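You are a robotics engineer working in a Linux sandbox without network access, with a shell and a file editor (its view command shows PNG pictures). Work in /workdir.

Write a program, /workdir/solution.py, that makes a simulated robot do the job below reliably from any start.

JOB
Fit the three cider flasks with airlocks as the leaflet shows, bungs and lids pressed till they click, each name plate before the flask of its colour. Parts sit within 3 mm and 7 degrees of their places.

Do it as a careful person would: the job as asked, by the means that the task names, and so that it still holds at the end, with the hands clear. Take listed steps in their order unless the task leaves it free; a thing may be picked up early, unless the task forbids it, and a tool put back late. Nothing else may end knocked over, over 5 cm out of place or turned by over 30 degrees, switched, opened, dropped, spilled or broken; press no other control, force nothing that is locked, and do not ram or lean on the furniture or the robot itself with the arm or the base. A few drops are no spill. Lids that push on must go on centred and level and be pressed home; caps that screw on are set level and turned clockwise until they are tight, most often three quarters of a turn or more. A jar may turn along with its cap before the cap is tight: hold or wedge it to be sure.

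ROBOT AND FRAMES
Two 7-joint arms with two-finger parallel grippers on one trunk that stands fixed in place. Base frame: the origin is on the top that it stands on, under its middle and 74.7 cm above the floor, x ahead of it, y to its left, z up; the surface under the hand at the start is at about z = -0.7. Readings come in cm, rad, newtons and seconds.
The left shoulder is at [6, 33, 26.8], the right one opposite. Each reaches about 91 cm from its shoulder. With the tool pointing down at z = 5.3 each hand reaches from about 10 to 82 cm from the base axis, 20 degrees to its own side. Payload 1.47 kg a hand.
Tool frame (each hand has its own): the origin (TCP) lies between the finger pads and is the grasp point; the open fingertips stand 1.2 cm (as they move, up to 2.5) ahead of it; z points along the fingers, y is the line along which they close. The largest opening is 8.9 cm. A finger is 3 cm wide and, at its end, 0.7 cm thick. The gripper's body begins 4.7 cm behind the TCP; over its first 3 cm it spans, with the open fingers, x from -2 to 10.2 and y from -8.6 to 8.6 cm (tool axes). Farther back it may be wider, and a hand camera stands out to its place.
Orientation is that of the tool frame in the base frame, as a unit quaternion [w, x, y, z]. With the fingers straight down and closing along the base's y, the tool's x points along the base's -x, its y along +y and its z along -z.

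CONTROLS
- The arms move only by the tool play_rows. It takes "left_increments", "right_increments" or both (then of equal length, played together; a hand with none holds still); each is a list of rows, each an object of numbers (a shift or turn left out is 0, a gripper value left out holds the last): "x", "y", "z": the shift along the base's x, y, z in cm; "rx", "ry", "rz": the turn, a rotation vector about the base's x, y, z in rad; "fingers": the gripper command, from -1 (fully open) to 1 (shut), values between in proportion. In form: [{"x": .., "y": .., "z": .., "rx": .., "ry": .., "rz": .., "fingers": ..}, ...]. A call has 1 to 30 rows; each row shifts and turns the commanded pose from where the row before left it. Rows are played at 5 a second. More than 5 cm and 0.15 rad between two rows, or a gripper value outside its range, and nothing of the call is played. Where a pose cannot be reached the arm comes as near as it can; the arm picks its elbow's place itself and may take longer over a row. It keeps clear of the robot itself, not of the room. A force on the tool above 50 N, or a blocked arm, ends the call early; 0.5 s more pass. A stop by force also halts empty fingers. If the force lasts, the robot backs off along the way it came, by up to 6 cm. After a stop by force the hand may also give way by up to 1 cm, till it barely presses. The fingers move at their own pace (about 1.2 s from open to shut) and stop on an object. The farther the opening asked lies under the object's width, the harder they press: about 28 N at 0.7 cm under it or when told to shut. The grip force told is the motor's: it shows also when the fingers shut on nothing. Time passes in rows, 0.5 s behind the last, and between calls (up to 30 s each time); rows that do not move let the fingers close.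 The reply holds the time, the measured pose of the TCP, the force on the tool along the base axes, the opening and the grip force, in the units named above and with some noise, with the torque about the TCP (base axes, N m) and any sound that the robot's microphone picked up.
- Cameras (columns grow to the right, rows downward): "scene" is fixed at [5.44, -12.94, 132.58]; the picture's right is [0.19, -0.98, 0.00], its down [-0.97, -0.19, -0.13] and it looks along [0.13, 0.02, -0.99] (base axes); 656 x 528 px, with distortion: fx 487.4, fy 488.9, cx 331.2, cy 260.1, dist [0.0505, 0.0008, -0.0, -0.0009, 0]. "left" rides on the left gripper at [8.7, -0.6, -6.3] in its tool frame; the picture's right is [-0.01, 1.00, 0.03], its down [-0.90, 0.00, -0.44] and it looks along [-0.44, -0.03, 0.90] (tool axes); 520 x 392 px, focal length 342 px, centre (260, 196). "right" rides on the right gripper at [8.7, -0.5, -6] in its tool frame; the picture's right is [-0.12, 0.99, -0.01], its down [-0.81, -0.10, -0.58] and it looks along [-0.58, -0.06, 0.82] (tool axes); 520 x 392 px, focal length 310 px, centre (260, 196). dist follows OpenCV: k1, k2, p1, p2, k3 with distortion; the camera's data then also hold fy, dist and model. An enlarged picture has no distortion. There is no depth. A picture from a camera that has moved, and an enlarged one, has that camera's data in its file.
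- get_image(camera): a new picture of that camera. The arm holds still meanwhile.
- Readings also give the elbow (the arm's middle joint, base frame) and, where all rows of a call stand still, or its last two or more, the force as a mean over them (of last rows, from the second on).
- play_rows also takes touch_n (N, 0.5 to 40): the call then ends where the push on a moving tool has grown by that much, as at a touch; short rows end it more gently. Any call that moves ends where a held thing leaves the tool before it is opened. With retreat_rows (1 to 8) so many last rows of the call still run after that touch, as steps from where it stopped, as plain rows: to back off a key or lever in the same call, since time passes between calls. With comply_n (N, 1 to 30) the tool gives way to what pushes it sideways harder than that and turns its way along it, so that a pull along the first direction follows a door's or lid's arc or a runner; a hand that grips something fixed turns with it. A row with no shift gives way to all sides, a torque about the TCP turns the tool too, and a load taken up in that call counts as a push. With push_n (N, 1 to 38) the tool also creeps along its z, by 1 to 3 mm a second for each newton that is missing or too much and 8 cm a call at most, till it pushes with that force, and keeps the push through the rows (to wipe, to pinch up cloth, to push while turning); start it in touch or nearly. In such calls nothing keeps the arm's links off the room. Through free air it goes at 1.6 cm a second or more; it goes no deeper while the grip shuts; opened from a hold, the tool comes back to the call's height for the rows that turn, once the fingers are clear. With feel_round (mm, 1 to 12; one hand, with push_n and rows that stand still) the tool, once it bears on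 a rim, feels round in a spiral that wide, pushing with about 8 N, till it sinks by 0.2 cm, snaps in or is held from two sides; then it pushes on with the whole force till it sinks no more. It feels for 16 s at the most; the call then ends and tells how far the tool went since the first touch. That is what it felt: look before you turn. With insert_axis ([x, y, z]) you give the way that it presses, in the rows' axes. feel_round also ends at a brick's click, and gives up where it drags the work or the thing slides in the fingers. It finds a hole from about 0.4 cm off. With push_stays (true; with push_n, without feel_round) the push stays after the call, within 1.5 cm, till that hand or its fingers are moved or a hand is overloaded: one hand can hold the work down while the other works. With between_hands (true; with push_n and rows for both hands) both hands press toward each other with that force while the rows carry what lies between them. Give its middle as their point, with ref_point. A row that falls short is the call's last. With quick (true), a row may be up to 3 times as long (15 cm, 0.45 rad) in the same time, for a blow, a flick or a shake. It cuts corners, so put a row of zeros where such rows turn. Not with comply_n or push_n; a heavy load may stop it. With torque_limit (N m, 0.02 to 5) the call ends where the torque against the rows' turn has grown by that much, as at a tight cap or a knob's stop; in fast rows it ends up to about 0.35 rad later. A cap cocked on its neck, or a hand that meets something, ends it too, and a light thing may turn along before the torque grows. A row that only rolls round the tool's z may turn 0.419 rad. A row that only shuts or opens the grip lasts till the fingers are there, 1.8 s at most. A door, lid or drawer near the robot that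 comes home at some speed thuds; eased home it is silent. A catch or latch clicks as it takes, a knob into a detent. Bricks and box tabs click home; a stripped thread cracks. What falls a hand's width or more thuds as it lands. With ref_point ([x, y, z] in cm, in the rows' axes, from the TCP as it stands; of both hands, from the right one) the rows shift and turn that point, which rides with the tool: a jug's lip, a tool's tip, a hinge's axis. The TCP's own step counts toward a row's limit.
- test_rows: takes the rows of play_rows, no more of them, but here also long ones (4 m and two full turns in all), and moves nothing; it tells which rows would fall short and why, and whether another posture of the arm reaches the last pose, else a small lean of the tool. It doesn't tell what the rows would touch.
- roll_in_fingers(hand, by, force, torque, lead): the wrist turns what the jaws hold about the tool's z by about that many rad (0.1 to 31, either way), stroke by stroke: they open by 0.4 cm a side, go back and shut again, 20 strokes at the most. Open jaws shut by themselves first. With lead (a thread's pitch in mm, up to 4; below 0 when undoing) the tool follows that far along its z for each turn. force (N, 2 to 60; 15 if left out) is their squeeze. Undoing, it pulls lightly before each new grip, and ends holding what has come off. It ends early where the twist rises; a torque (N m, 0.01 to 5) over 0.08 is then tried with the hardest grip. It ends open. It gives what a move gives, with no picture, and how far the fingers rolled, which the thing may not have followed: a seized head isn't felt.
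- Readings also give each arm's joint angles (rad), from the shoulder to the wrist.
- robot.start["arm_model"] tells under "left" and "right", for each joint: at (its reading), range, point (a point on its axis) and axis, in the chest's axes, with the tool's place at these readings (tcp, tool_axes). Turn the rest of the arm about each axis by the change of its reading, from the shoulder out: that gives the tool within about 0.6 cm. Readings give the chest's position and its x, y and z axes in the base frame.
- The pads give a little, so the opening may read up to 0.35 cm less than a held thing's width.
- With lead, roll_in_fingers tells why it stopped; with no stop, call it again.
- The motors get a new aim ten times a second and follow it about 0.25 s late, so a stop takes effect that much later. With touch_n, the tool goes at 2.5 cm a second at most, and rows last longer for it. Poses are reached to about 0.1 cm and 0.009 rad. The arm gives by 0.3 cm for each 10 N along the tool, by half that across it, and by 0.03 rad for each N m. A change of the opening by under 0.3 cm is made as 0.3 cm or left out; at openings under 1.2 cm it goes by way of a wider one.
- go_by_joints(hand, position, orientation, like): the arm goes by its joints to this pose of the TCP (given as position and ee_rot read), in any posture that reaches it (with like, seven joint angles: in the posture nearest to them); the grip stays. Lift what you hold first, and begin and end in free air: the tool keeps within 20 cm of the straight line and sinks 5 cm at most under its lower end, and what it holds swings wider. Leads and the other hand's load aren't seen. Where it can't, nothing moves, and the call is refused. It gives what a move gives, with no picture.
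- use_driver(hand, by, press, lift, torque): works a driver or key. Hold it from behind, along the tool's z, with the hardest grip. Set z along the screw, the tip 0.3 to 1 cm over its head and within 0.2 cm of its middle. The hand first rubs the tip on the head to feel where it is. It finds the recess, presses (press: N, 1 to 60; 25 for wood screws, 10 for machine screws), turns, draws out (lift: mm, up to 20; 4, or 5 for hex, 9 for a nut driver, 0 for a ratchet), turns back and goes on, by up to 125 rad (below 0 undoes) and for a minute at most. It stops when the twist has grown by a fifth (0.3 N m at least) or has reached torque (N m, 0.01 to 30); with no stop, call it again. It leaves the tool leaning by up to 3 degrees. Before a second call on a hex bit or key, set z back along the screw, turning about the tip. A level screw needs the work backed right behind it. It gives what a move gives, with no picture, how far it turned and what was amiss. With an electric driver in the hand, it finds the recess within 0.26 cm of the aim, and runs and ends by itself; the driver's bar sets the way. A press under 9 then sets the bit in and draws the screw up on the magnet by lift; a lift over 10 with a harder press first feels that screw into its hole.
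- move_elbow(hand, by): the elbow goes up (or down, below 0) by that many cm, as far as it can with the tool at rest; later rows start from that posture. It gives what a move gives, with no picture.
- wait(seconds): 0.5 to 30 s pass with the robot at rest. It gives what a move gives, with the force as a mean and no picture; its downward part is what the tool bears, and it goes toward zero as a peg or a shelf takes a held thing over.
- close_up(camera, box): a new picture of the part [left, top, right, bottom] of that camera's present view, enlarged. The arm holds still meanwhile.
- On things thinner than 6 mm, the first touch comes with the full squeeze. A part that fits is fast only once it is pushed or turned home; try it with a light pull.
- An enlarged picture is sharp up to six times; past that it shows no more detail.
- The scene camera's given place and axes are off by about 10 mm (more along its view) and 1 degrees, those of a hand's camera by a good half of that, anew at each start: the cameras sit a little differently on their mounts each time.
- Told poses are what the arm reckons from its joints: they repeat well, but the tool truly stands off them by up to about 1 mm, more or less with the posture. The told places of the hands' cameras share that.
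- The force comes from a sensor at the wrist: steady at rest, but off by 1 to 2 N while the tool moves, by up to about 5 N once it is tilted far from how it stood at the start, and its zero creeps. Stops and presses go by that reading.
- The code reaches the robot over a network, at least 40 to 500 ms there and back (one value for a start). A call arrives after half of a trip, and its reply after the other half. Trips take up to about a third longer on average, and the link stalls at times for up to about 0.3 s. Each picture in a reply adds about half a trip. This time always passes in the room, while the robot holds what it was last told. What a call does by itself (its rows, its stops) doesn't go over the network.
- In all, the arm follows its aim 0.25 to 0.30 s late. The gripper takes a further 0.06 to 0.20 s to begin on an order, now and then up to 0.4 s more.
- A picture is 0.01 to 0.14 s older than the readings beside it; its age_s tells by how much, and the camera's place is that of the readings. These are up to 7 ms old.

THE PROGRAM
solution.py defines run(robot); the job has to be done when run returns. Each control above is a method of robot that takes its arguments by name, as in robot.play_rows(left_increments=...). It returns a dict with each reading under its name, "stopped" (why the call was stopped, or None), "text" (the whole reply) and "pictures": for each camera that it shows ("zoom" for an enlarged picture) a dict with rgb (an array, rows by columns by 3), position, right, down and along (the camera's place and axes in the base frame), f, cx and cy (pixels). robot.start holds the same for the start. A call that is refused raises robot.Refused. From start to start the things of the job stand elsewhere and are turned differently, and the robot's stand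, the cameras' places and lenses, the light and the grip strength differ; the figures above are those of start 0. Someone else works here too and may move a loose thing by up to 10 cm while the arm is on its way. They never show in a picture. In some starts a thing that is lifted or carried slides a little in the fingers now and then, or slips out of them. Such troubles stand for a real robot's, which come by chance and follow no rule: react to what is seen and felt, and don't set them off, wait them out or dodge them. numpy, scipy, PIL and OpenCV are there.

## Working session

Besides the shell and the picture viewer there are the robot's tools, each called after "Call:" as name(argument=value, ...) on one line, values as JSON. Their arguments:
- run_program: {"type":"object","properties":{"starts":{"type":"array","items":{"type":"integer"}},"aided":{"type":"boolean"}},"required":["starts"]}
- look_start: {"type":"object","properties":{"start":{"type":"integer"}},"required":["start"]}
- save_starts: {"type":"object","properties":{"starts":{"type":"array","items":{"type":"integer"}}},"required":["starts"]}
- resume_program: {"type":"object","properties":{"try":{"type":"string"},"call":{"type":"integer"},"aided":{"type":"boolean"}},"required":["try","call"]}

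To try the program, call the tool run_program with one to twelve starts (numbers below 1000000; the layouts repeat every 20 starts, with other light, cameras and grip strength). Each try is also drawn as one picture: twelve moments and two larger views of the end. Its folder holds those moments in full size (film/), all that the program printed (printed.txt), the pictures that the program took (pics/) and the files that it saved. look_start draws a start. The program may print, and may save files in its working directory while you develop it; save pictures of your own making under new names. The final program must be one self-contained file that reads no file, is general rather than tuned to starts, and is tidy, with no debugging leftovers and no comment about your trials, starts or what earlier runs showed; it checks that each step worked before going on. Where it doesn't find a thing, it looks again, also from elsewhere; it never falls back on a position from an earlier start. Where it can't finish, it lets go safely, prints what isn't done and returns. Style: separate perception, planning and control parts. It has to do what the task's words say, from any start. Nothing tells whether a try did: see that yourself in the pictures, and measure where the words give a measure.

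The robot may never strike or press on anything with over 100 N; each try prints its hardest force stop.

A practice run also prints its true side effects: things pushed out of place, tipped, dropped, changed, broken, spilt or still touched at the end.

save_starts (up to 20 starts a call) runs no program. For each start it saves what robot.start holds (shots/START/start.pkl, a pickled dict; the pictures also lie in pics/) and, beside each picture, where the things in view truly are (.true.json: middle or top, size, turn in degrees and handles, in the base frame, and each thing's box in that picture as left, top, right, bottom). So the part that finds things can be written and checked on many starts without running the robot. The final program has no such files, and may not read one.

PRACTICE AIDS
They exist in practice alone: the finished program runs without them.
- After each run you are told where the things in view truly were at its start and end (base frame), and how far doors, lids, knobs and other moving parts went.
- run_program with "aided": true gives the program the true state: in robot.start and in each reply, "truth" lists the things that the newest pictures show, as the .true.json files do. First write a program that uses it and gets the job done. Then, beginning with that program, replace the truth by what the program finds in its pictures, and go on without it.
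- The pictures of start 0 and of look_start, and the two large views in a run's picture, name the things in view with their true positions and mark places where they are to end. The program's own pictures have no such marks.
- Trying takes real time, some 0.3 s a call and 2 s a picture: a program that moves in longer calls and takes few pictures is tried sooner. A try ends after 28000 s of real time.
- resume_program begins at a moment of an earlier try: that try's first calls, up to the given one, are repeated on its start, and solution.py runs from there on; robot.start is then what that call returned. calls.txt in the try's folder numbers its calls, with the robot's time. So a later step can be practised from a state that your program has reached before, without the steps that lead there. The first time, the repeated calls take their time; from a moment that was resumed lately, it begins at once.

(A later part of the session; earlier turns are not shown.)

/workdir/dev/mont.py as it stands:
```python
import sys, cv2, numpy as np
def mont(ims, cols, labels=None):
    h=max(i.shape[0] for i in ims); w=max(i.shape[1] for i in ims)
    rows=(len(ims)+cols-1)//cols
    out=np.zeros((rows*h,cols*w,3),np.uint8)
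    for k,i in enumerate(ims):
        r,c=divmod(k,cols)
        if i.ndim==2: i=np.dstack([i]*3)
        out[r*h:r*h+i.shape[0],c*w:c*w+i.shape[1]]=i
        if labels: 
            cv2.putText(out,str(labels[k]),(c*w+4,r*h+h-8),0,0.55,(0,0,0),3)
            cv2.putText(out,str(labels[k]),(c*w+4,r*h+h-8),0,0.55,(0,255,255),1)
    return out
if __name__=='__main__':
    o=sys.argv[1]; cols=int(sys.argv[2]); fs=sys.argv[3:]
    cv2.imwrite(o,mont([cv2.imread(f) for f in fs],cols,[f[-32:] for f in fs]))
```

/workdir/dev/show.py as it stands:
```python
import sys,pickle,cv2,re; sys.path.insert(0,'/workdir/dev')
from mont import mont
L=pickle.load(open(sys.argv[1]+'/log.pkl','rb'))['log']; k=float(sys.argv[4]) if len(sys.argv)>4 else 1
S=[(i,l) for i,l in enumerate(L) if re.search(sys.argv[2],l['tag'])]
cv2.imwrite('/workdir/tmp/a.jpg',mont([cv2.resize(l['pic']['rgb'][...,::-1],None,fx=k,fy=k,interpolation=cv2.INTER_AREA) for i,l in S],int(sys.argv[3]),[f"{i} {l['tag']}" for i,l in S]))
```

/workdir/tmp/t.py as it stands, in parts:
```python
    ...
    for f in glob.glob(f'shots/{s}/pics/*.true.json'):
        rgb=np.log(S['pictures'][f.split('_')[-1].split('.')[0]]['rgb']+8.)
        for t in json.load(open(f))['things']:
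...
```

View /workdir/tmp/b.jpg

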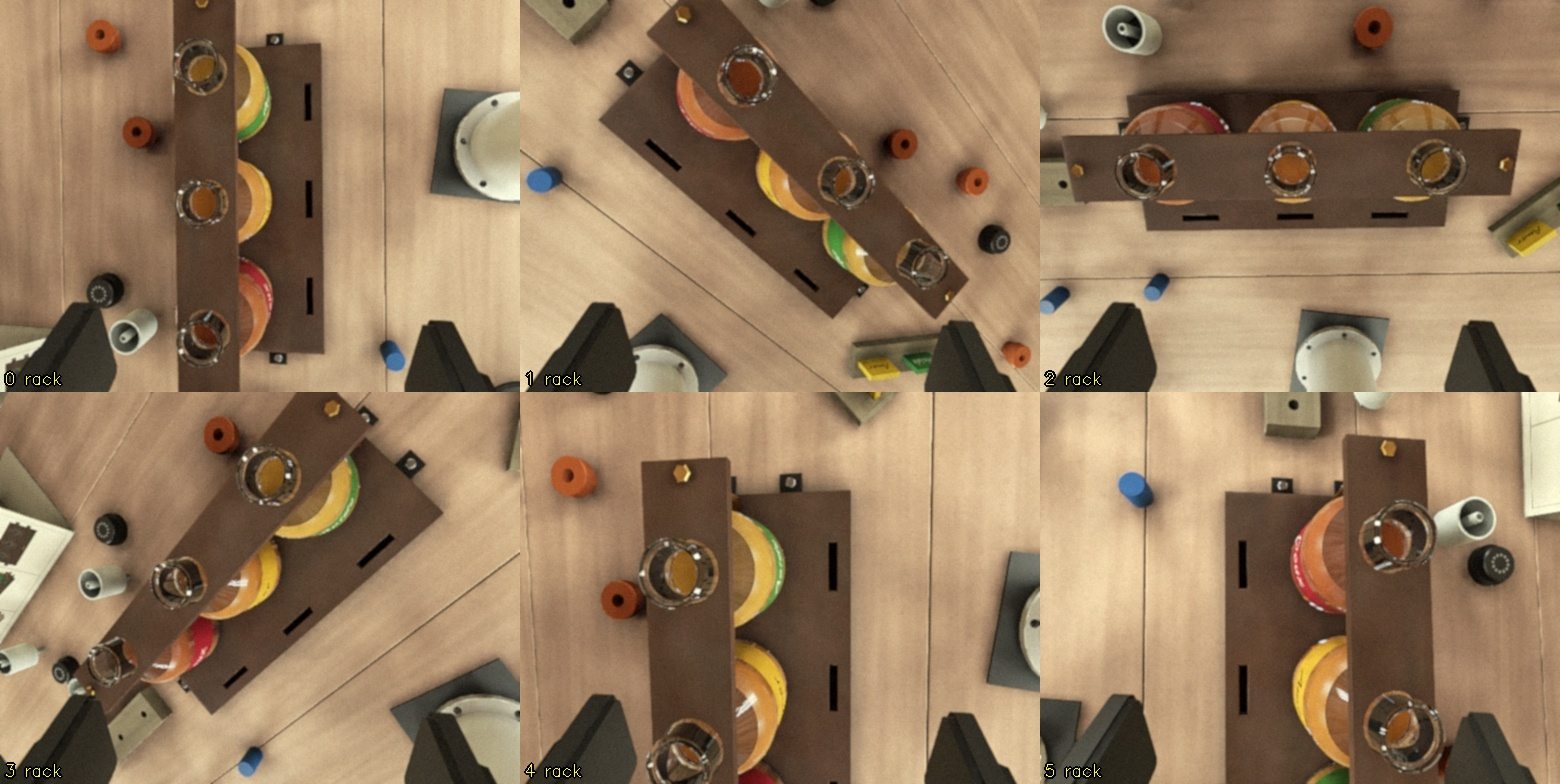

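View /workdir/tmp/a.jpg

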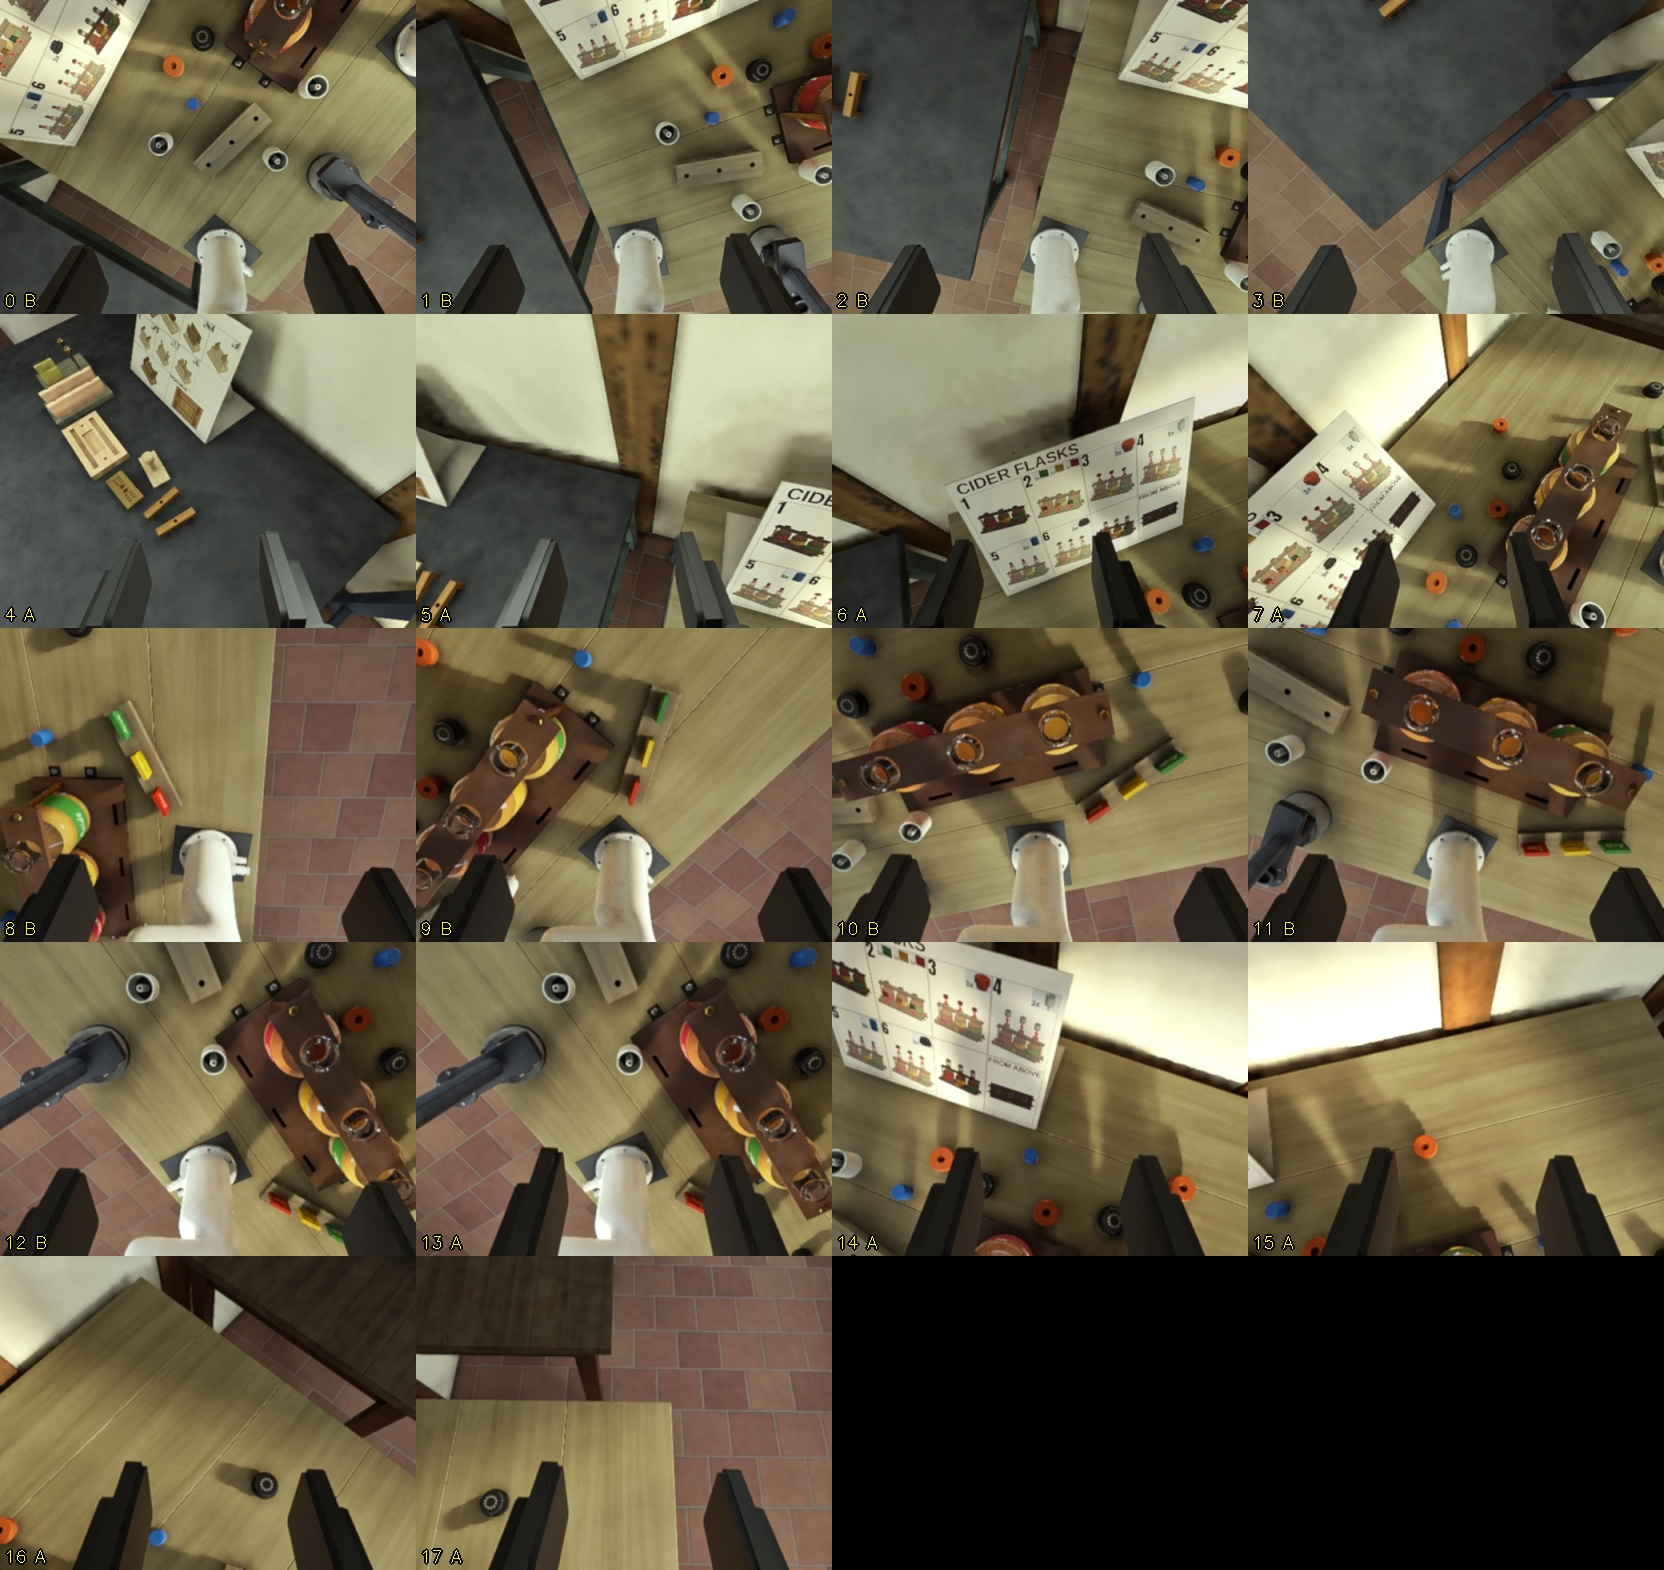

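```bash
cd /workdir; python dev/show.py runs/009_start18 '_(above|held|side|under)' 5 0.7; python dev/lay.py; ls tmp
```

```text
0 {'airlock cup': 3, 'airlock bell': 3, 'red name plate': 1, 'yellow name plate': 1, 'green name plate': 1, 'rubber bung': 3, 'airlock lid': 3, 'airlock rest': 1}
      {'airlock cup': ([4.5, 4.5, 8.3], [-0.7, 7.7]), 'airlock bell': ([2.7, 2.7, 3.8], [-0.7, 3.2]), 'red name pla': ([5.1, 0.9, 4.9], [0.0, 4.9]), 'rubber bung': ([4.5, 4.3, 3.2], [-0.7, 2.5]), 'airlock lid': ([5.3, 5.3, 2.6], [-0.7, 2.0]), 'airlock rest': ([20.1, 6.0, 3.0], [-0.7, 2.3])}
1 {'airlock cup': 3, 'airlock bell': 3, 'red name plate': 1, 'green name plate': 1, 'rubber bung': 3, 'airlock lid': 3, 'slotted block': 1}
      {'airlock cup': ([3.9, 3.9, 7.2], [-0.8, 6.4]), 'airlock bell': ([2.3, 2.3, 3.3], [-0.8, 2.6]), 'red name pla': ([4.4, 0.7, 4.3], [-0.2, 4.0]), 'rubber bung': ([3.9, 3.7, 2.8], [-0.8, 2.0]), 'airlock lid': ([4.6, 4.6, 2.3], [-0.8, 1.5]), 'slotted bloc': ([20.2, 4.8, 1.5], [-0.8, 0.7])}
2 {'airlock cup': 3, 'airlock bell': 3, 'red name plate': 1, 'yellow name plate': 1, 'green name plate': 1, 'rubber bung': 3, 'airlock lid': 3, 'leaflet': 1}
     {'name': 'airlock cup', 'centre': [33.4, 4.7, 1.5], 'size': [4.1, 4.1, 7.7], 'yaw': 88.0, 'tilt': 90, 'foot_top_z': [-1.4, 4.4]}
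     {'name': 'airlock cup', 'centre': [19.7, -6.1, 1.5], 'size': [4.1, 4.1, 7.7], 'yaw': 109.0, 'tilt': 90, 'foot_top_z': [-1.4, 4.4]}
     {'name': 'leaflet', 'centre': [57.8, 10.0, 13.2], 'size': [43.4, 19.9, 27.4], 'yaw': -82.0, 'tilt': 0, 'foot_top_z': [-0.5, 26.9]}
      {'airlock cup': ([4.1, 4.1, 7.7], [-1.4, 4.4]), 'airlock bell': ([2.5, 2.5, 3.5], [-0.5, 3.1]), 'red name pla': ([4.7, 0.8, 4.5], [0.1, 4.6]), 'rubber bung': ([4.1, 3.9, 3.0], [-0.5, 2.5]), 'airlock lid': ([4.9, 4.9, 2.4], [-0.5, 1.9]), 'leaflet': ([43.4, 19.9, 27.4], [-0.5, 26.9])}
3 {'airlock cup': 3, 'airlock bell': 3, 'green name plate': 1, 'rubber bung': 3, 'airlock lid': 3, 'airlock rest': 1, 'leaflet': 1}
     {'name': 'airlock cup', 'centre': [37.2, 3.6, 1.8], 'size': [4.0, 4.0, 7.5], 'yaw': -94.0, 'tilt': 90, 'foot_top_z': [-1.0, 4.7]}
     {'name': 'leaflet', 'centre': [65.8, -1.6, 14.2], 'size': [45.4, 20.8, 28.7], 'yaw': -96.0, 'tilt': 0, 'foot_top_z': [-0.1, 28.6]}
      {'airlock cup': ([4.0, 4.0, 7.5], [-1.0, 4.7]), 'airlock bell': ([2.4, 2.4, 3.5], [-0.1, 3.3]), 'rubber bung': ([4.0, 3.8, 2.9], [-0.1, 2.8]), 'airlock lid': ([4.8, 4.8, 2.4], [-0.1, 2.2]), 'airlock rest': ([18.1, 5.4, 2.7], [-0.1, 2.6]), 'leaflet': ([45.4, 20.8, 28.7], [-0.1, 28.6])}
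4 {'airlock cup': 3, 'airlock bell': 3, 'red name plate': 1, 'yellow name plate': 1, 'green name plate': 1, 'rubber bung': 3, 'airlock lid': 3, 'airlock rest': 1}
      {'airlock cup': ([4.3, 4.3, 7.9], [-0.5, 7.4]), 'airlock bell': ([2.5, 2.5, 3.7], [-0.5, 3.1]), 'red name pla': ([4.9, 0.8, 4.7], [0.1, 4.8]), 'rubber bung': ([4.3, 4.1, 3.0], [-0.5, 2.5]), 'airlock lid': ([5.0, 5.0, 2.5], [-0.5, 2.0]), 'airlock rest': ([19.1, 5.7, 2.8], [-0.5, 2.3])}
5 {'airlock cup': 3, 'airlock bell': 3, 'red name plate': 1, 'yellow name plate': 1, 'green name plate': 1, 'rubber bung': 3, 'airlock lid': 3, 'airlock rest': 1}
      {'airlock cup': ([4.3, 4.3, 8.1], [-0.7, 7.4]), 'airlock bell': ([2.6, 2.6, 3.7], [-0.7, 3.0]), 'red name pla': ([5.0, 0.8, 4.8], [-0.1, 4.7]), 'rubber bung': ([4.3, 4.1, 3.1], [-0.7, 2.4]), 'airlock lid': ([5.1, 5.1, 2.5], [-0.7, 1.8]), 'airlock rest': ([19.5, 5.8, 2.9], [-0.7, 2.2])}
6 {'airlock cup': 3, 'airlock bell': 3, 'red name plate': 1, 'yellow name plate': 1, 'green name plate': 1, 'rubber bung': 3, 'airlock lid': 3, 'airlock rest': 1}
     {'name': 'airlock rest', 'centre': [29.2, 10.0, 2.3], 'size': [17.6, 5.3, 2.6], 'yaw': -83.0, 'tilt': 90, 'foot_top_z': [-0.3, 5.0]}
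      {'airlock cup': ([3.9, 3.9, 7.3], [-0.3, 7.0]), 'airlock bell': ([2.3, 2.3, 3.4], [-0.3, 3.1]), 'red name pla': ([4.5, 0.8, 4.3], [0.3, 4.6]), 'rubber bung': ([3.9, 3.7, 2.8], [-0.3, 2.5]), 'airlock lid': ([4.7, 4.7, 2.3], [-0.3, 2.0]), 'airlock rest': ([17.6, 5.3, 2.6], [-0.3, 5.0])}
7 {'airlock cup': 3, 'airlock bell': 2, 'red name plate': 1, 'yellow name plate': 1, 'green name plate': 1, 'rubber bung': 3, 'airlock lid': 3, 'airlock rest': 1, 'leaflet': 1}
     {'name': 'airlock cup', 'centre': [36.0, 15.4, 1.1], 'size': [3.9, 3.9, 7.3], 'yaw': 71.0, 'tilt': 90, 'foot_top_z': [-1.7, 3.8]}
     {'name': 'leaflet', 'centre': [63.8, 30.2, 13.5], 'size': [45.4, 20.8, 28.7], 'yaw': -76.0, 'tilt': 0, 'foot_top_z': [-0.9, 27.8]}
      {'airlock cup': ([3.9, 3.9, 7.3], [-0.9, 6.4]), 'airlock bell': ([2.3, 2.3, 3.4], [-0.9, 2.5]), 'red name pla': ([4.5, 0.7, 4.3], [-0.3, 4.0]), 'rubber bung': ([3.9, 3.7, 2.8], [-0.9, 1.9]), 'airlock lid': ([4.6, 4.6, 2.3], [-0.9, 1.4]), 'airlock rest': ([17.5, 5.2, 2.6], [-0.9, 1.7]), 'leaflet': ([45.4, 20.8, 28.7], [-0.9, 27.8])}
8 {'airlock cup': 3, 'airlock bell': 3, 'red name plate': 1, 'yellow name plate': 1, 'green name plate': 1, 'rubber bung': 3, 'airlock lid': 3, 'airlock rest': 1}
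      {'airlock cup': ([4.0, 4.0, 7.5], [-0.1, 7.4]), 'airlock bell': ([2.4, 2.4, 3.5], [-0.1, 3.3]), 'red name pla': ([4.6, 0.8, 4.4], [0.4, 4.9]), 'rubber bung': ([4.0, 3.8, 2.9], [-0.1, 2.7]), 'airlock lid': ([4.8, 4.8, 2.4], [-0.1, 2.2]), 'airlock rest': ([18.1, 5.4, 2.7], [-0.1, 2.5])}
9 {'airlock cup': 3, 'airlock bell': 3, 'red name plate': 1, 'yellow name plate': 1, 'green name plate': 1, 'rubber bung': 3, 'airlock lid': 3, 'leaflet': 1}
     {'name': 'leaflet', 'centre': [50.7, 27.2, 13.5], 'size': [42.9, 19.7, 27.1], 'yaw': -56.0, 'tilt': 0, 'foot_top_z': [0.0, 27.0]}
      {'airlock cup': ([4.5, 4.5, 8.4], [0.0, 8.4]), 'airlock bell': ([2.7, 2.7, 3.9], [0.0, 3.9]), 'red name pla': ([5.2, 0.9, 5.0], [0.6, 5.6]), 'rubber bung': ([4.5, 4.3, 3.2], [0.0, 3.2]), 'airlock lid': ([5.4, 5.4, 2.6], [0.0, 2.6]), 'leaflet': ([42.9, 19.7, 27.1], [0.0, 27.0])}
10 {'airlock cup': 3, 'airlock bell': 3, 'red name plate': 1, 'yellow name plate': 1, 'green name plate': 1, 'airlock lid': 3, 'rubber bung': 2, 'airlock rest': 1, 'slotted block': 1}
     {'name': 'airlock rest', 'centre': [65.1, 4.7, 2.2], 'size': [17.5, 5.2, 2.6], 'yaw': 178.0, 'tilt': 90, 'foot_top_z': [-0.4, 4.8]}
      {'airlock cup': ([3.9, 3.9, 7.3], [-0.4, 6.8]), 'airlock bell': ([2.3, 2.3, 3.4], [-0.4, 2.9]), 'red name pla': ([4.5, 0.7, 4.3], [0.1, 4.4]), 'airlock lid': ([4.6, 4.6, 2.3], [-0.4, 1.9]), 'rubber bung': ([3.9, 3.7, 2.8], [-0.4, 2.4]), 'airlock rest': ([17.5, 5.2, 2.6], [-0.4, 4.8]), 'slotted bloc': ([20.3, 4.8, 1.5], [-0.4, 1.1])}
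11 {'airlock cup': 3, 'airlock bell': 3, 'red name plate': 1, 'yellow name plate': 1, 'green name plate': 1, 'rubber bung': 2, 'airlock lid': 3}
      {'airlock cup': ([4.2, 4.2, 7.9], [0.0, 7.9]), 'airlock bell': ([2.5, 2.5, 3.6], [0.0, 3.6]), 'red name pla': ([4.9, 0.8, 4.6], [0.6, 5.2]), 'rubber bung': ([4.2, 4.0, 3.0], [0.0, 3.0]), 'airlock lid': ([5.0, 5.0, 2.5], [0.0, 2.5])}
12 {'airlock cup': 3, 'airlock bell': 3, 'red name plate': 1, 'yellow name plate': 1, 'green name plate': 1, 'rubber bung': 3, 'airlock lid': 3, 'leaflet': 1}
     {'name': 'leaflet', 'centre': [59.6, 20.5, 12.5], 'size': [40.7, 18.7, 25.7], 'yaw': -79.0, 'tilt': 0, 'foot_top_z': [-0.4, 25.3]}
      {'airlock cup': ([4.0, 4.0, 7.4], [-0.4, 7.0]), 'airlock bell': ([2.4, 2.4, 3.4], [-0.4, 3.0]), 'red name pla': ([4.5, 0.8, 4.4], [0.2, 4.5]), 'rubber bung': ([4.0, 3.8, 2.8], [-0.4, 2.5]), 'airlock lid': ([4.7, 4.7, 2.3], [-0.4, 1.9]), 'leaflet': ([40.7, 18.7, 25.7], [-0.4, 25.3])}
13 {'airlock cup': 3, 'airlock bell': 3, 'red name plate': 1, 'yellow name plate': 1, 'green name plate': 1, 'rubber bung': 3, 'airlock lid': 3, 'slotted block': 1}
      {'airlock cup': ([4.4, 4.4, 8.2], [-0.3, 7.9]), 'airlock bell': ([2.6, 2.6, 3.8], [-0.3, 3.5]), 'red name pla': ([5.0, 0.8, 4.8], [0.3, 5.2]), 'rubber bung': ([4.4, 4.2, 3.2], [-0.3, 2.9]), 'airlock lid': ([5.2, 5.2, 2.6], [-0.3, 2.3]), 'slotted bloc': ([22.9, 5.5, 1.7], [-0.3, 1.4])}
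14 {}
      {}
15 {'airlock bell': 3, 'red name plate': 1, 'airlock cup': 1, 'yellow name plate': 1, 'green name plate': 1, 'rubber bung': 3, 'airlock lid': 3, 'leaflet': 1, 'slotted block': 1}
     {'name': 'leaflet', 'centre': [64.4, 15.6, 13.4], 'size': [43.3, 19.9, 27.4], 'yaw': -82.0, 'tilt': 0, 'foot_top_z': [-0.2, 27.1]}
      {'airlock bell': ([2.6, 2.6, 3.8], [-0.2, 3.5]), 'red name pla': ([5.0, 0.8, 4.8], [0.4, 5.2]), 'airlock cup': ([4.4, 4.4, 8.2], [-0.2, 7.9]), 'rubber bung': ([4.4, 4.2, 3.1], [-0.2, 2.9]), 'airlock lid': ([5.2, 5.2, 2.6], [-0.2, 2.3]), 'leaflet': ([43.3, 19.9, 27.4], [-0.2, 27.1]), 'slotted bloc': ([22.8, 5.4, 1.7], [-0.2, 1.4])}
16 {'airlock cup': 3, 'airlock bell': 3, 'red name plate': 1, 'yellow name plate': 1, 'green name plate': 1, 'rubber bung': 3, 'airlock lid': 3, 'leaflet': 1}
     {'name': 'leaflet', 'centre': [58.2, -7.5, 12.4], 'size': [41.5, 19.0, 26.2], 'yaw': -95.0, 'tilt': 0, 'foot_top_z': [-0.7, 25.5]}
      {'airlock cup': ([4.2, 4.2, 7.8], [-0.7, 7.1]), 'airlock bell': ([2.5, 2.5, 3.6], [-0.7, 2.9]), 'red name pla': ([4.8, 0.8, 4.6], [-0.1, 4.5]), 'rubber bung': ([4.2, 4.0, 3.0], [-0.7, 2.3]), 'airlock lid': ([5.0, 5.0, 2.5], [-0.7, 1.7]), 'leaflet': ([41.5, 19.0, 26.2], [-0.7, 25.5])}
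17 {'airlock cup': 3, 'airlock bell': 3, 'red name plate': 1, 'yellow name plate': 1, 'green name plate': 1, 'rubber bung': 3, 'airlock lid': 3, 'airlock rest': 1}
     {'name': 'airlock rest', 'centre': [27.0, 12.6, 1.8], 'size': [18.4, 5.5, 2.7], 'yaw': -83.0, 'tilt': 90, 'foot_top_z': [-0.9, 4.6]}
      {'airlock cup': ([4.1, 4.1, 7.6], [-0.9, 6.7]), 'airlock bell': ([2.4, 2.4, 3.5], [-0.9, 2.6]), 'red name pla': ([4.7, 0.8, 4.5], [-0.3, 4.2]), 'rubber bung': ([4.1, 3.9, 2.9], [-0.9, 2.0]), 'airlock lid': ([4.9, 4.9, 2.4], [-0.9, 1.5]), 'airlock rest': ([18.4, 5.5, 2.7], [-0.9, 4.6])}
18 {'airlock cup': 3, 'airlock bell': 3, 'red name plate': 1, 'yellow name plate': 1, 'green name plate': 1, 'rubber bung': 3, 'airlock lid': 3, 'leaflet': 1}
     {'name': 'leaflet', 'centre': [66.1, 19.9, 12.6], 'size': [40.9, 18.8, 25.9], 'yaw': -84.0, 'tilt': 0, 'foot_top_z': [-0.3, 25.5]}
      {'airlock cup': ([4.1, 4.1, 7.6], [-0.3, 7.2]), 'airlock bell': ([2.4, 2.4, 3.5], [-0.3, 3.1]), 'red name pla': ([4.6, 0.8, 4.5], [0.2, 4.7]), 'rubber bung': ([4.1, 3.9, 2.9], [-0.3, 2.6]), 'airlock lid': ([4.8, 4.8, 2.4], [-0.3, 2.0]), 'leaflet': ([40.9, 18.8, 25.9], [-0.3, 25.5])}
19 {'airlock cup': 3, 'airlock bell': 3, 'red name plate': 1, 'yellow name plate': 1, 'green name plate': 1, 'rubber bung': 3, 'airlock lid': 3, 'slotted block': 1}
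      {'airlock cup': ([4.2, 4.2, 7.9], [-0.8, 7.1]), 'airlock bell': ([2.5, 2.5, 3.6], [-0.8, 2.8]), 'red name pla': ([4.8, 0.8, 4.6], [-0.2, 4.5]), 'rubber bung': ([4.2, 4.0, 3.0], [-0.8, 2.2]), 'airlock lid': ([5.0, 5.0, 2.5], [-0.8, 1.7]), 'slotted bloc': ([22.0, 5.2, 1.6], [-0.8, 0.8])}
a.jpg
a.png
b.jpg
lay.png
log.pkl
m0.jpg
m1.jpg
m2.jpg
t.py
watchdog.txt
```

View /workdir/tmp/a.jpg

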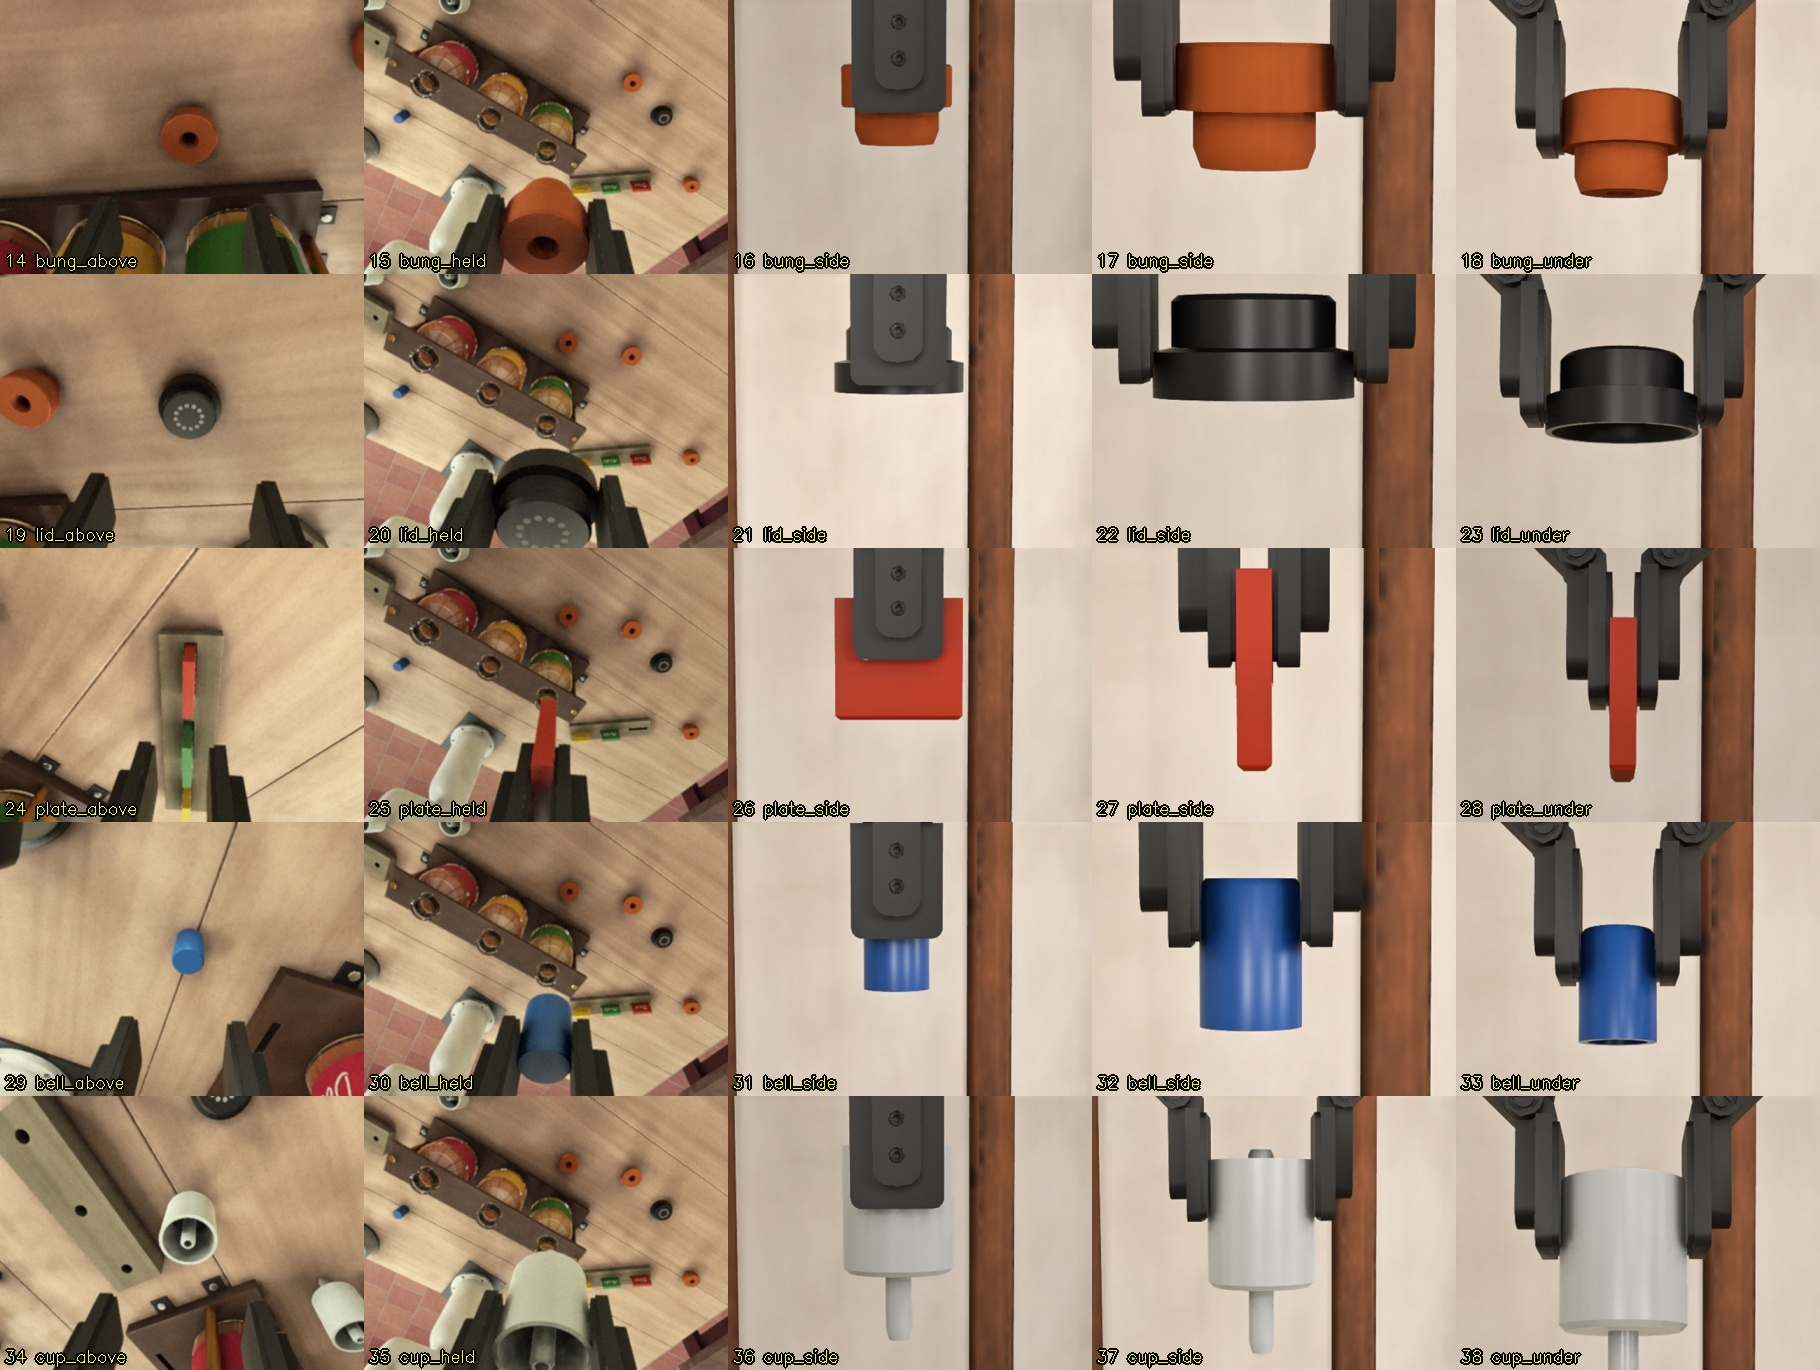

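View /workdir/tmp/lay.png

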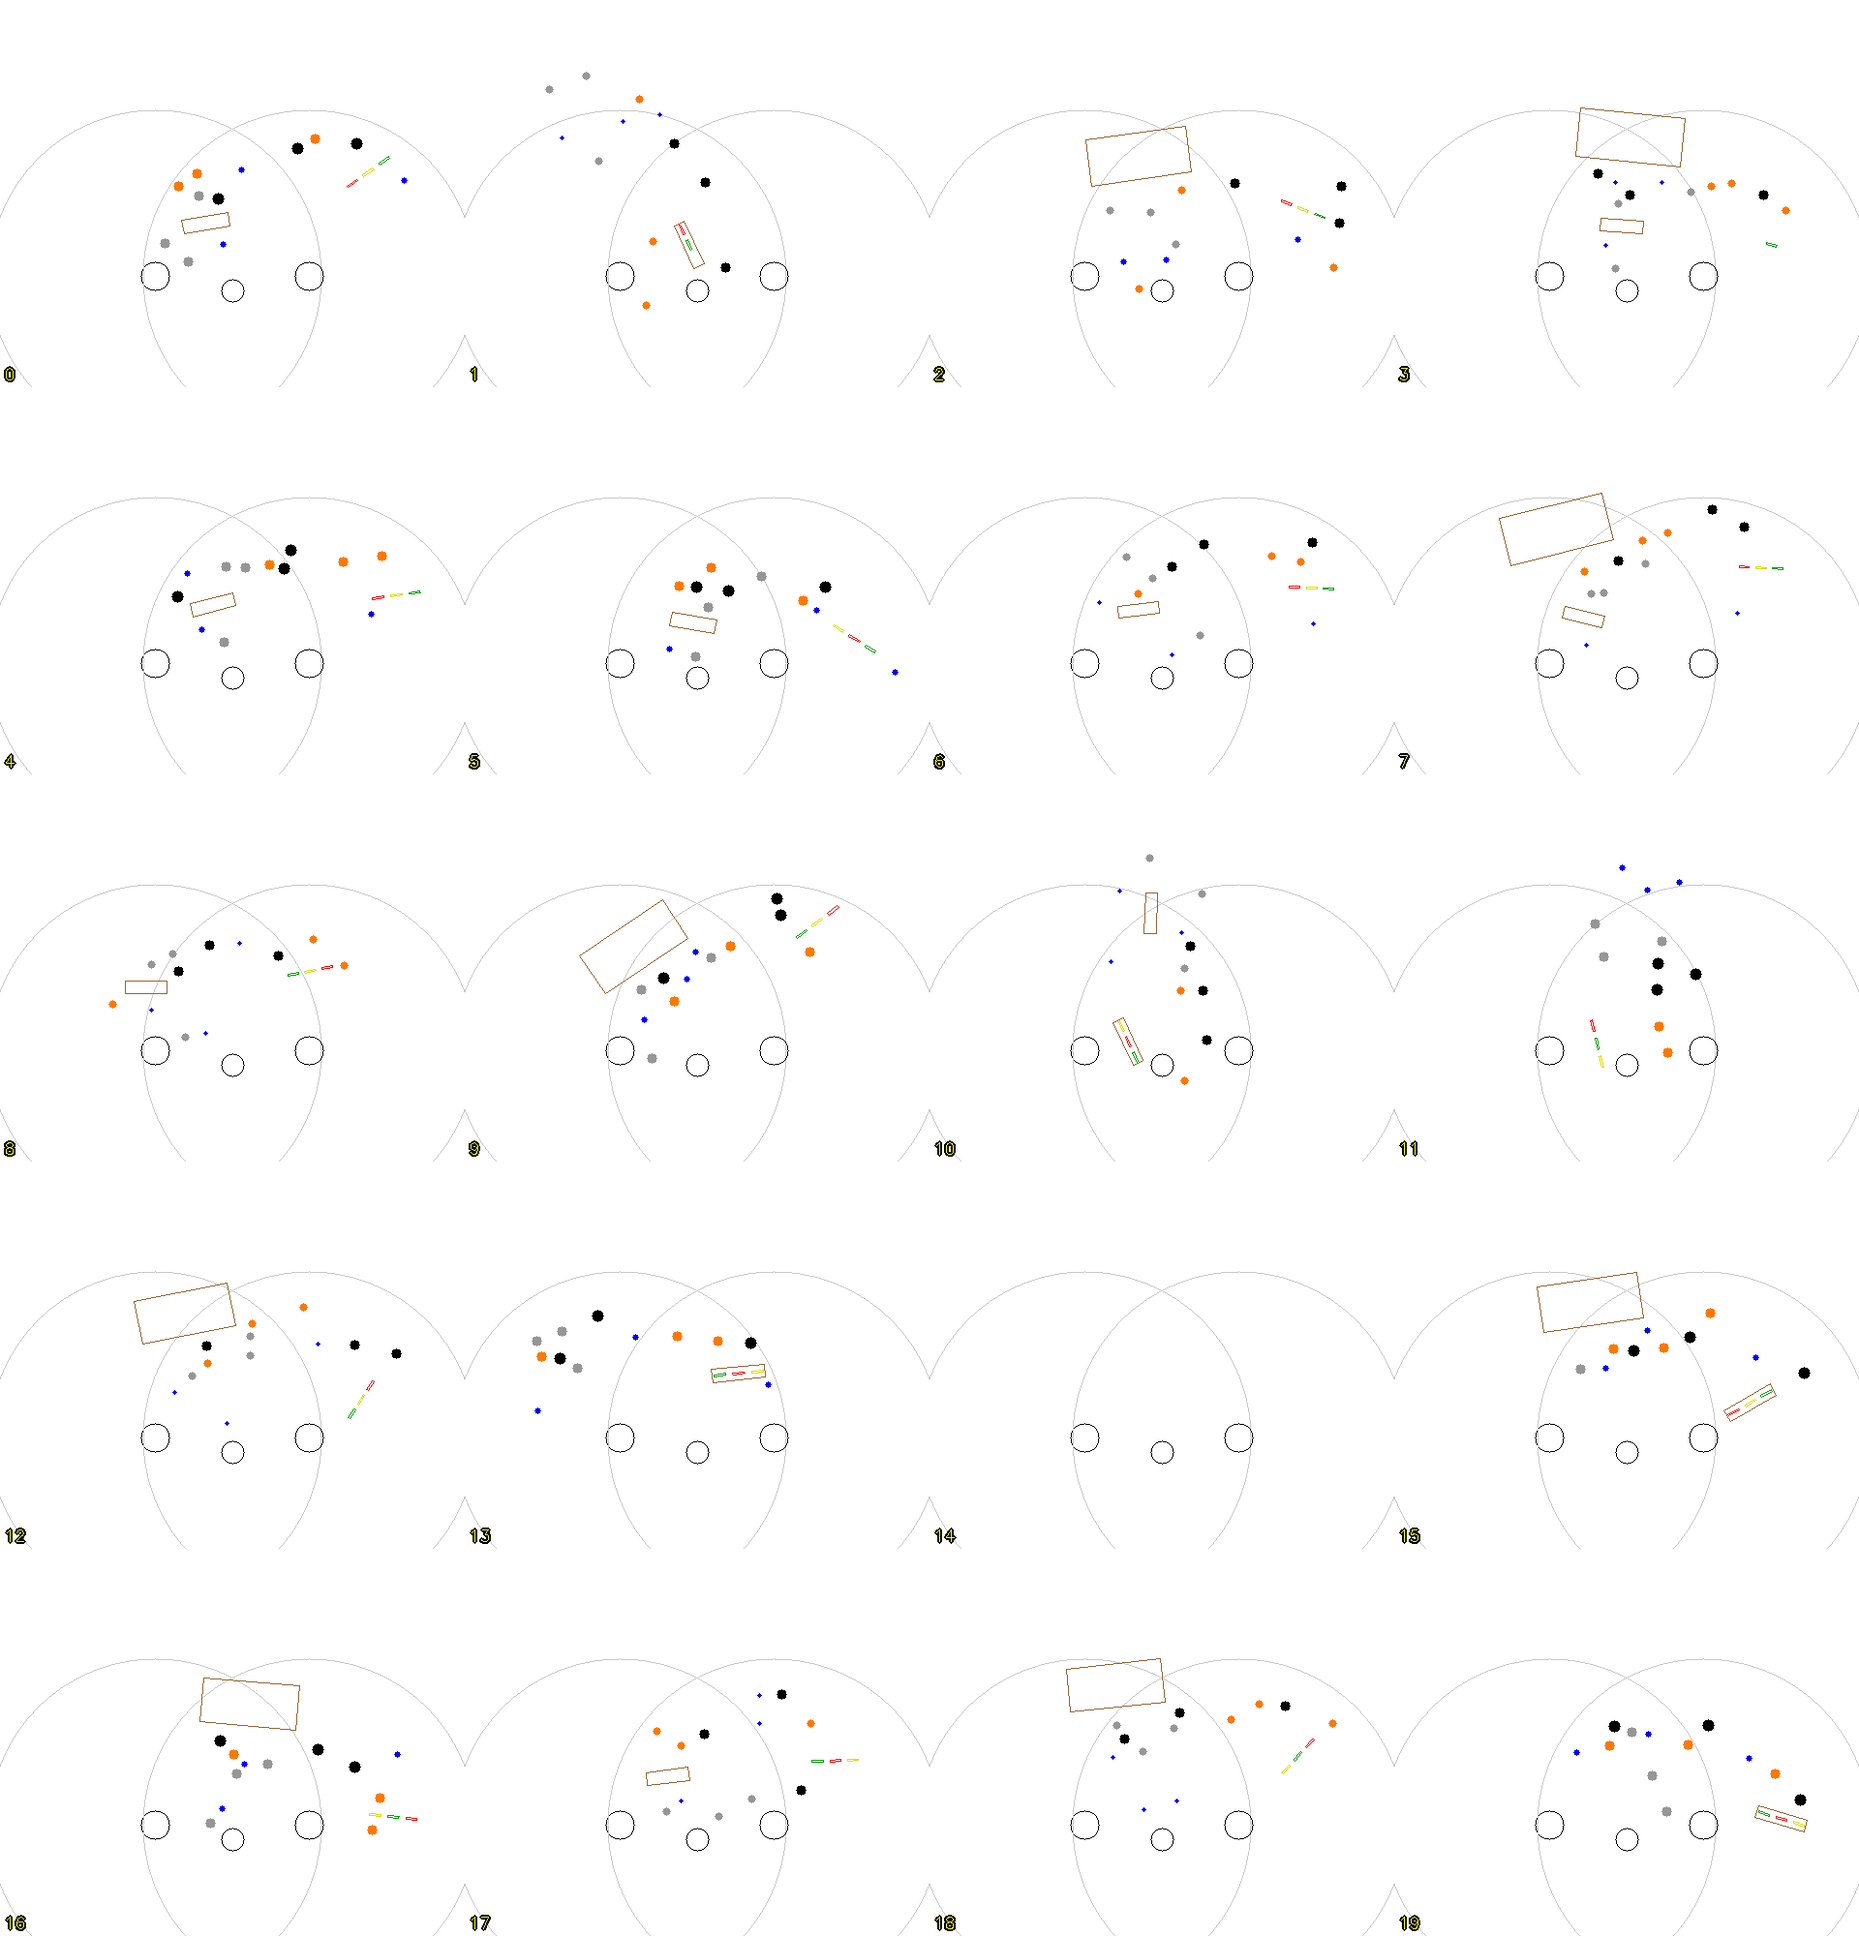

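```bash
cd /workdir; python dev/mont.py tmp/b.jpg 4 runs/003_start7/pics/00[1-8]_zoom.png; python - <<'E'
import pickle
S=pickle.load(open('shots/3/start.pkl','rb'))
for k,v in S.items():
    if k=='pictures':
        for c,p in v.items(): print(c,{a:(b.shape if a=='rgb' else b) for a,b in p.items()})
    else: print(k,repr(v)[:1500])
E
```

```text
stopped None
text 't: 0.0\nleft_position: [39.12, -1.79, 36.98]\nleft_ee_rot: [0.0, 0.0, 1.0, 0.0]\nleft_force: [0.0, 0.0, 0.0]\nleft_wrist_torque: [0.0, 0.0, 0.0]\nleft_gripper_width: 8.89\nleft_gripper_force: 0.1\nleft_joint angles: [0.586, 0.017, 0.227, 1.614, -0.003, 1.51, -2.328]\nleft_elbow: [10.01, 28.93, 56.0]\nright_position: [27.73, -27.63, 43.31]\nright_ee_rot: [0.0, 0.0, 1.0, 0.0]\nright_force: [0.0, 0.0, 0.0]\nright_wrist_torque: [0.0, 0.0, 0.0]\nright_gripper_width: 8.89\nright_gripper_force: 0.1\nright_joint angles: [1.129, -0.888, -0.384, 2.046, -0.316, 1.93, -2.375]\nright_elbow: [-0.6, -51.6, 49.1]\nchest position: [0.0, -0.0, 26.8]\nchest axes: [[1.0, -0.0004, 0.0], [0.0004, 1.0, 0.0], [0.0, 0.0, 1.0]]\nhead pan, tilt: [-0.541, 1.119]'
t 0.0
left_position [39.12, -1.79, 36.98]
left_ee_rot [0.0, 0.0, 1.0, 0.0]
left_force [0.0, 0.0, 0.0]
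left_wrist_torque [0.0, 0.0, 0.0]
left_gripper_width 8.89
left_gripper_force 0.1
left_joint angles [0.586, 0.017, 0.227, 1.614, -0.003, 1.51, -2.328]
left_elbow [10.01, 28.93, 56.0]
right_position [27.73, -27.63, 43.31]
right_ee_rot [0.0, 0.0, 1.0, 0.0]
right_force [0.0, 0.0, 0.0]
right_wrist_torque [0.0, 0.0, 0.0]
right_gripper_width 8.89
right_gripper_force 0.1
right_joint angles [1.129, -0.888, -0.384, 2.046, -0.316, 1.93, -2.375]
right_elbow [-0.6, -51.6, 49.1]
chest position [0.0, -0.0, 26.8]
chest axes [[1.0, -0.0004, 0.0], [0.0004, 1.0, 0.0], [0.0, 0.0, 1.0]]
head pan, tilt [-0.541, 1.119]
scene {'position': array([-10.14,  -3.52,  77.34]), 'right': array([-0.5155, -0.8569,  0.    ]), 'down': array([-0.7707,  0.4636, -0.4372]), 'along': array([ 0.3746, -0.2254, -0.8994]), 'f': 341.5, 'cx': 343.5, 'cy': 265.6, 'fy': 341.8, 'dist': array([ 0.0472, -0.0093, -0.0009,  0.0015,  0.    ]), 'model': 'radial', 'age_s': 0.036, 'rgb': (528, 656, 3)}
right {'position': array([ 19.16, -28.27,  49.36]), 'right': array([-0.0148,  0.9979, -0.0631]), 'down': array([0.8965, 0.0411, 0.441 ]), 'along': array([ 0.4427, -0.0501, -0.8953]), 'f': 330.3, 'cx': 260.0, 'cy': 196.0, 'age_s': 0.022, 'rgb': (392, 520, 3)}
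left {'position': array([29.95, -1.53, 43.08]), 'right': array([ 0.0288,  0.9996, -0.0014]), 'down': array([ 0.8724, -0.0244,  0.4882]), 'along': array([ 0.488 , -0.0153, -0.8727]), 'f': 334.5, 'cx': 260.0, 'cy': 196.0, 'age_s': 0.017, 'rgb': (392, 520, 3)}
arm_model {'left': {'at': [0.58573, 0.01745, 0.22689, 1.61495, -0.00419, 1.50884, -2.32897], 'range': [[-3.05433, 3.05433], [-2.02458, 2.05949], [-3.05433, 3.05433], [-0.05236, 3.15905], [-3.05433, 3.05433], [-1.65806, 3.10669], [-3.05433, 3.05433]], 'point': [[6.0, 33.0, 0.0], [6.0, 33.0, 0.0], [6.42, 32.72, 29.3], [10.03, 28.91, 29.21], [33.88, 3.75, 34.86], [33.88, 3.75, 34.86], [39.11, -1.77, 25.16]], 'axis': [[0.0, 0.0, -1.0], [0.5529, 0.8333, 0.0], [-0.0145, 0.0096, -0.9999], [0.7261, 0.6876, -0.0039], [-0.6861, 0.7249, 0.061], [0.7263, 0.6874, 0.0002], [-0.0008, 0.0005, 1.0]], 'slides': [False, False, False, False, False, False, False], 'tcp': [39.12, -1.78, 10.18], 'tool_axes': [[-1.0, 0.0003, -0.0008], [0.0004, 1.0, -0.0005], [0.0008, -0.0005, -1.0]]}, 'right': {'at': [1.12993, -0.88785, -0.38327, 2.04622, -0.31538, 1.92981, -2.37469], 'range': [[-3.05433, 3.05433], [-2.02458, 2.05949], [-3.05433, 3.05433], [-0.05236, 3.15905], [-3.05433, 3.05433], [-1.65806, 3.10669], [-3.05433, 3.05433]], 'point': [[6.0, -33.0, 0.0], [6.0, -33.0, 0.0], [-3.7, -53.55, 18.49], [-0.61, -51.61, 22.27], [22.29, -32.88, 41.19], [22.29, -32.88, 41.19], [27.76, -27.61, 31.48]], 'axis': [[0.0, 0.0, 1.0], [-0.9044, 0.4267, 0.0], [-0.331, -0.7015, 0.6311], [-0.738, 0.6092, 0.2901], [0.6743, 0.6498, 0.3508], [-0.6938, 0.7202, -0.0004], [-0.0002, -0.0007, -1.0]], 'slides': [False, False, False, False, False, False, False], 'tcp': [27.76, -27.63, 16.5], 'tool_axes': [[-1.0, 0.0001, 0.0002], [0.0001, 1.0, 
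```

View /workdir/tmp/b.jpg

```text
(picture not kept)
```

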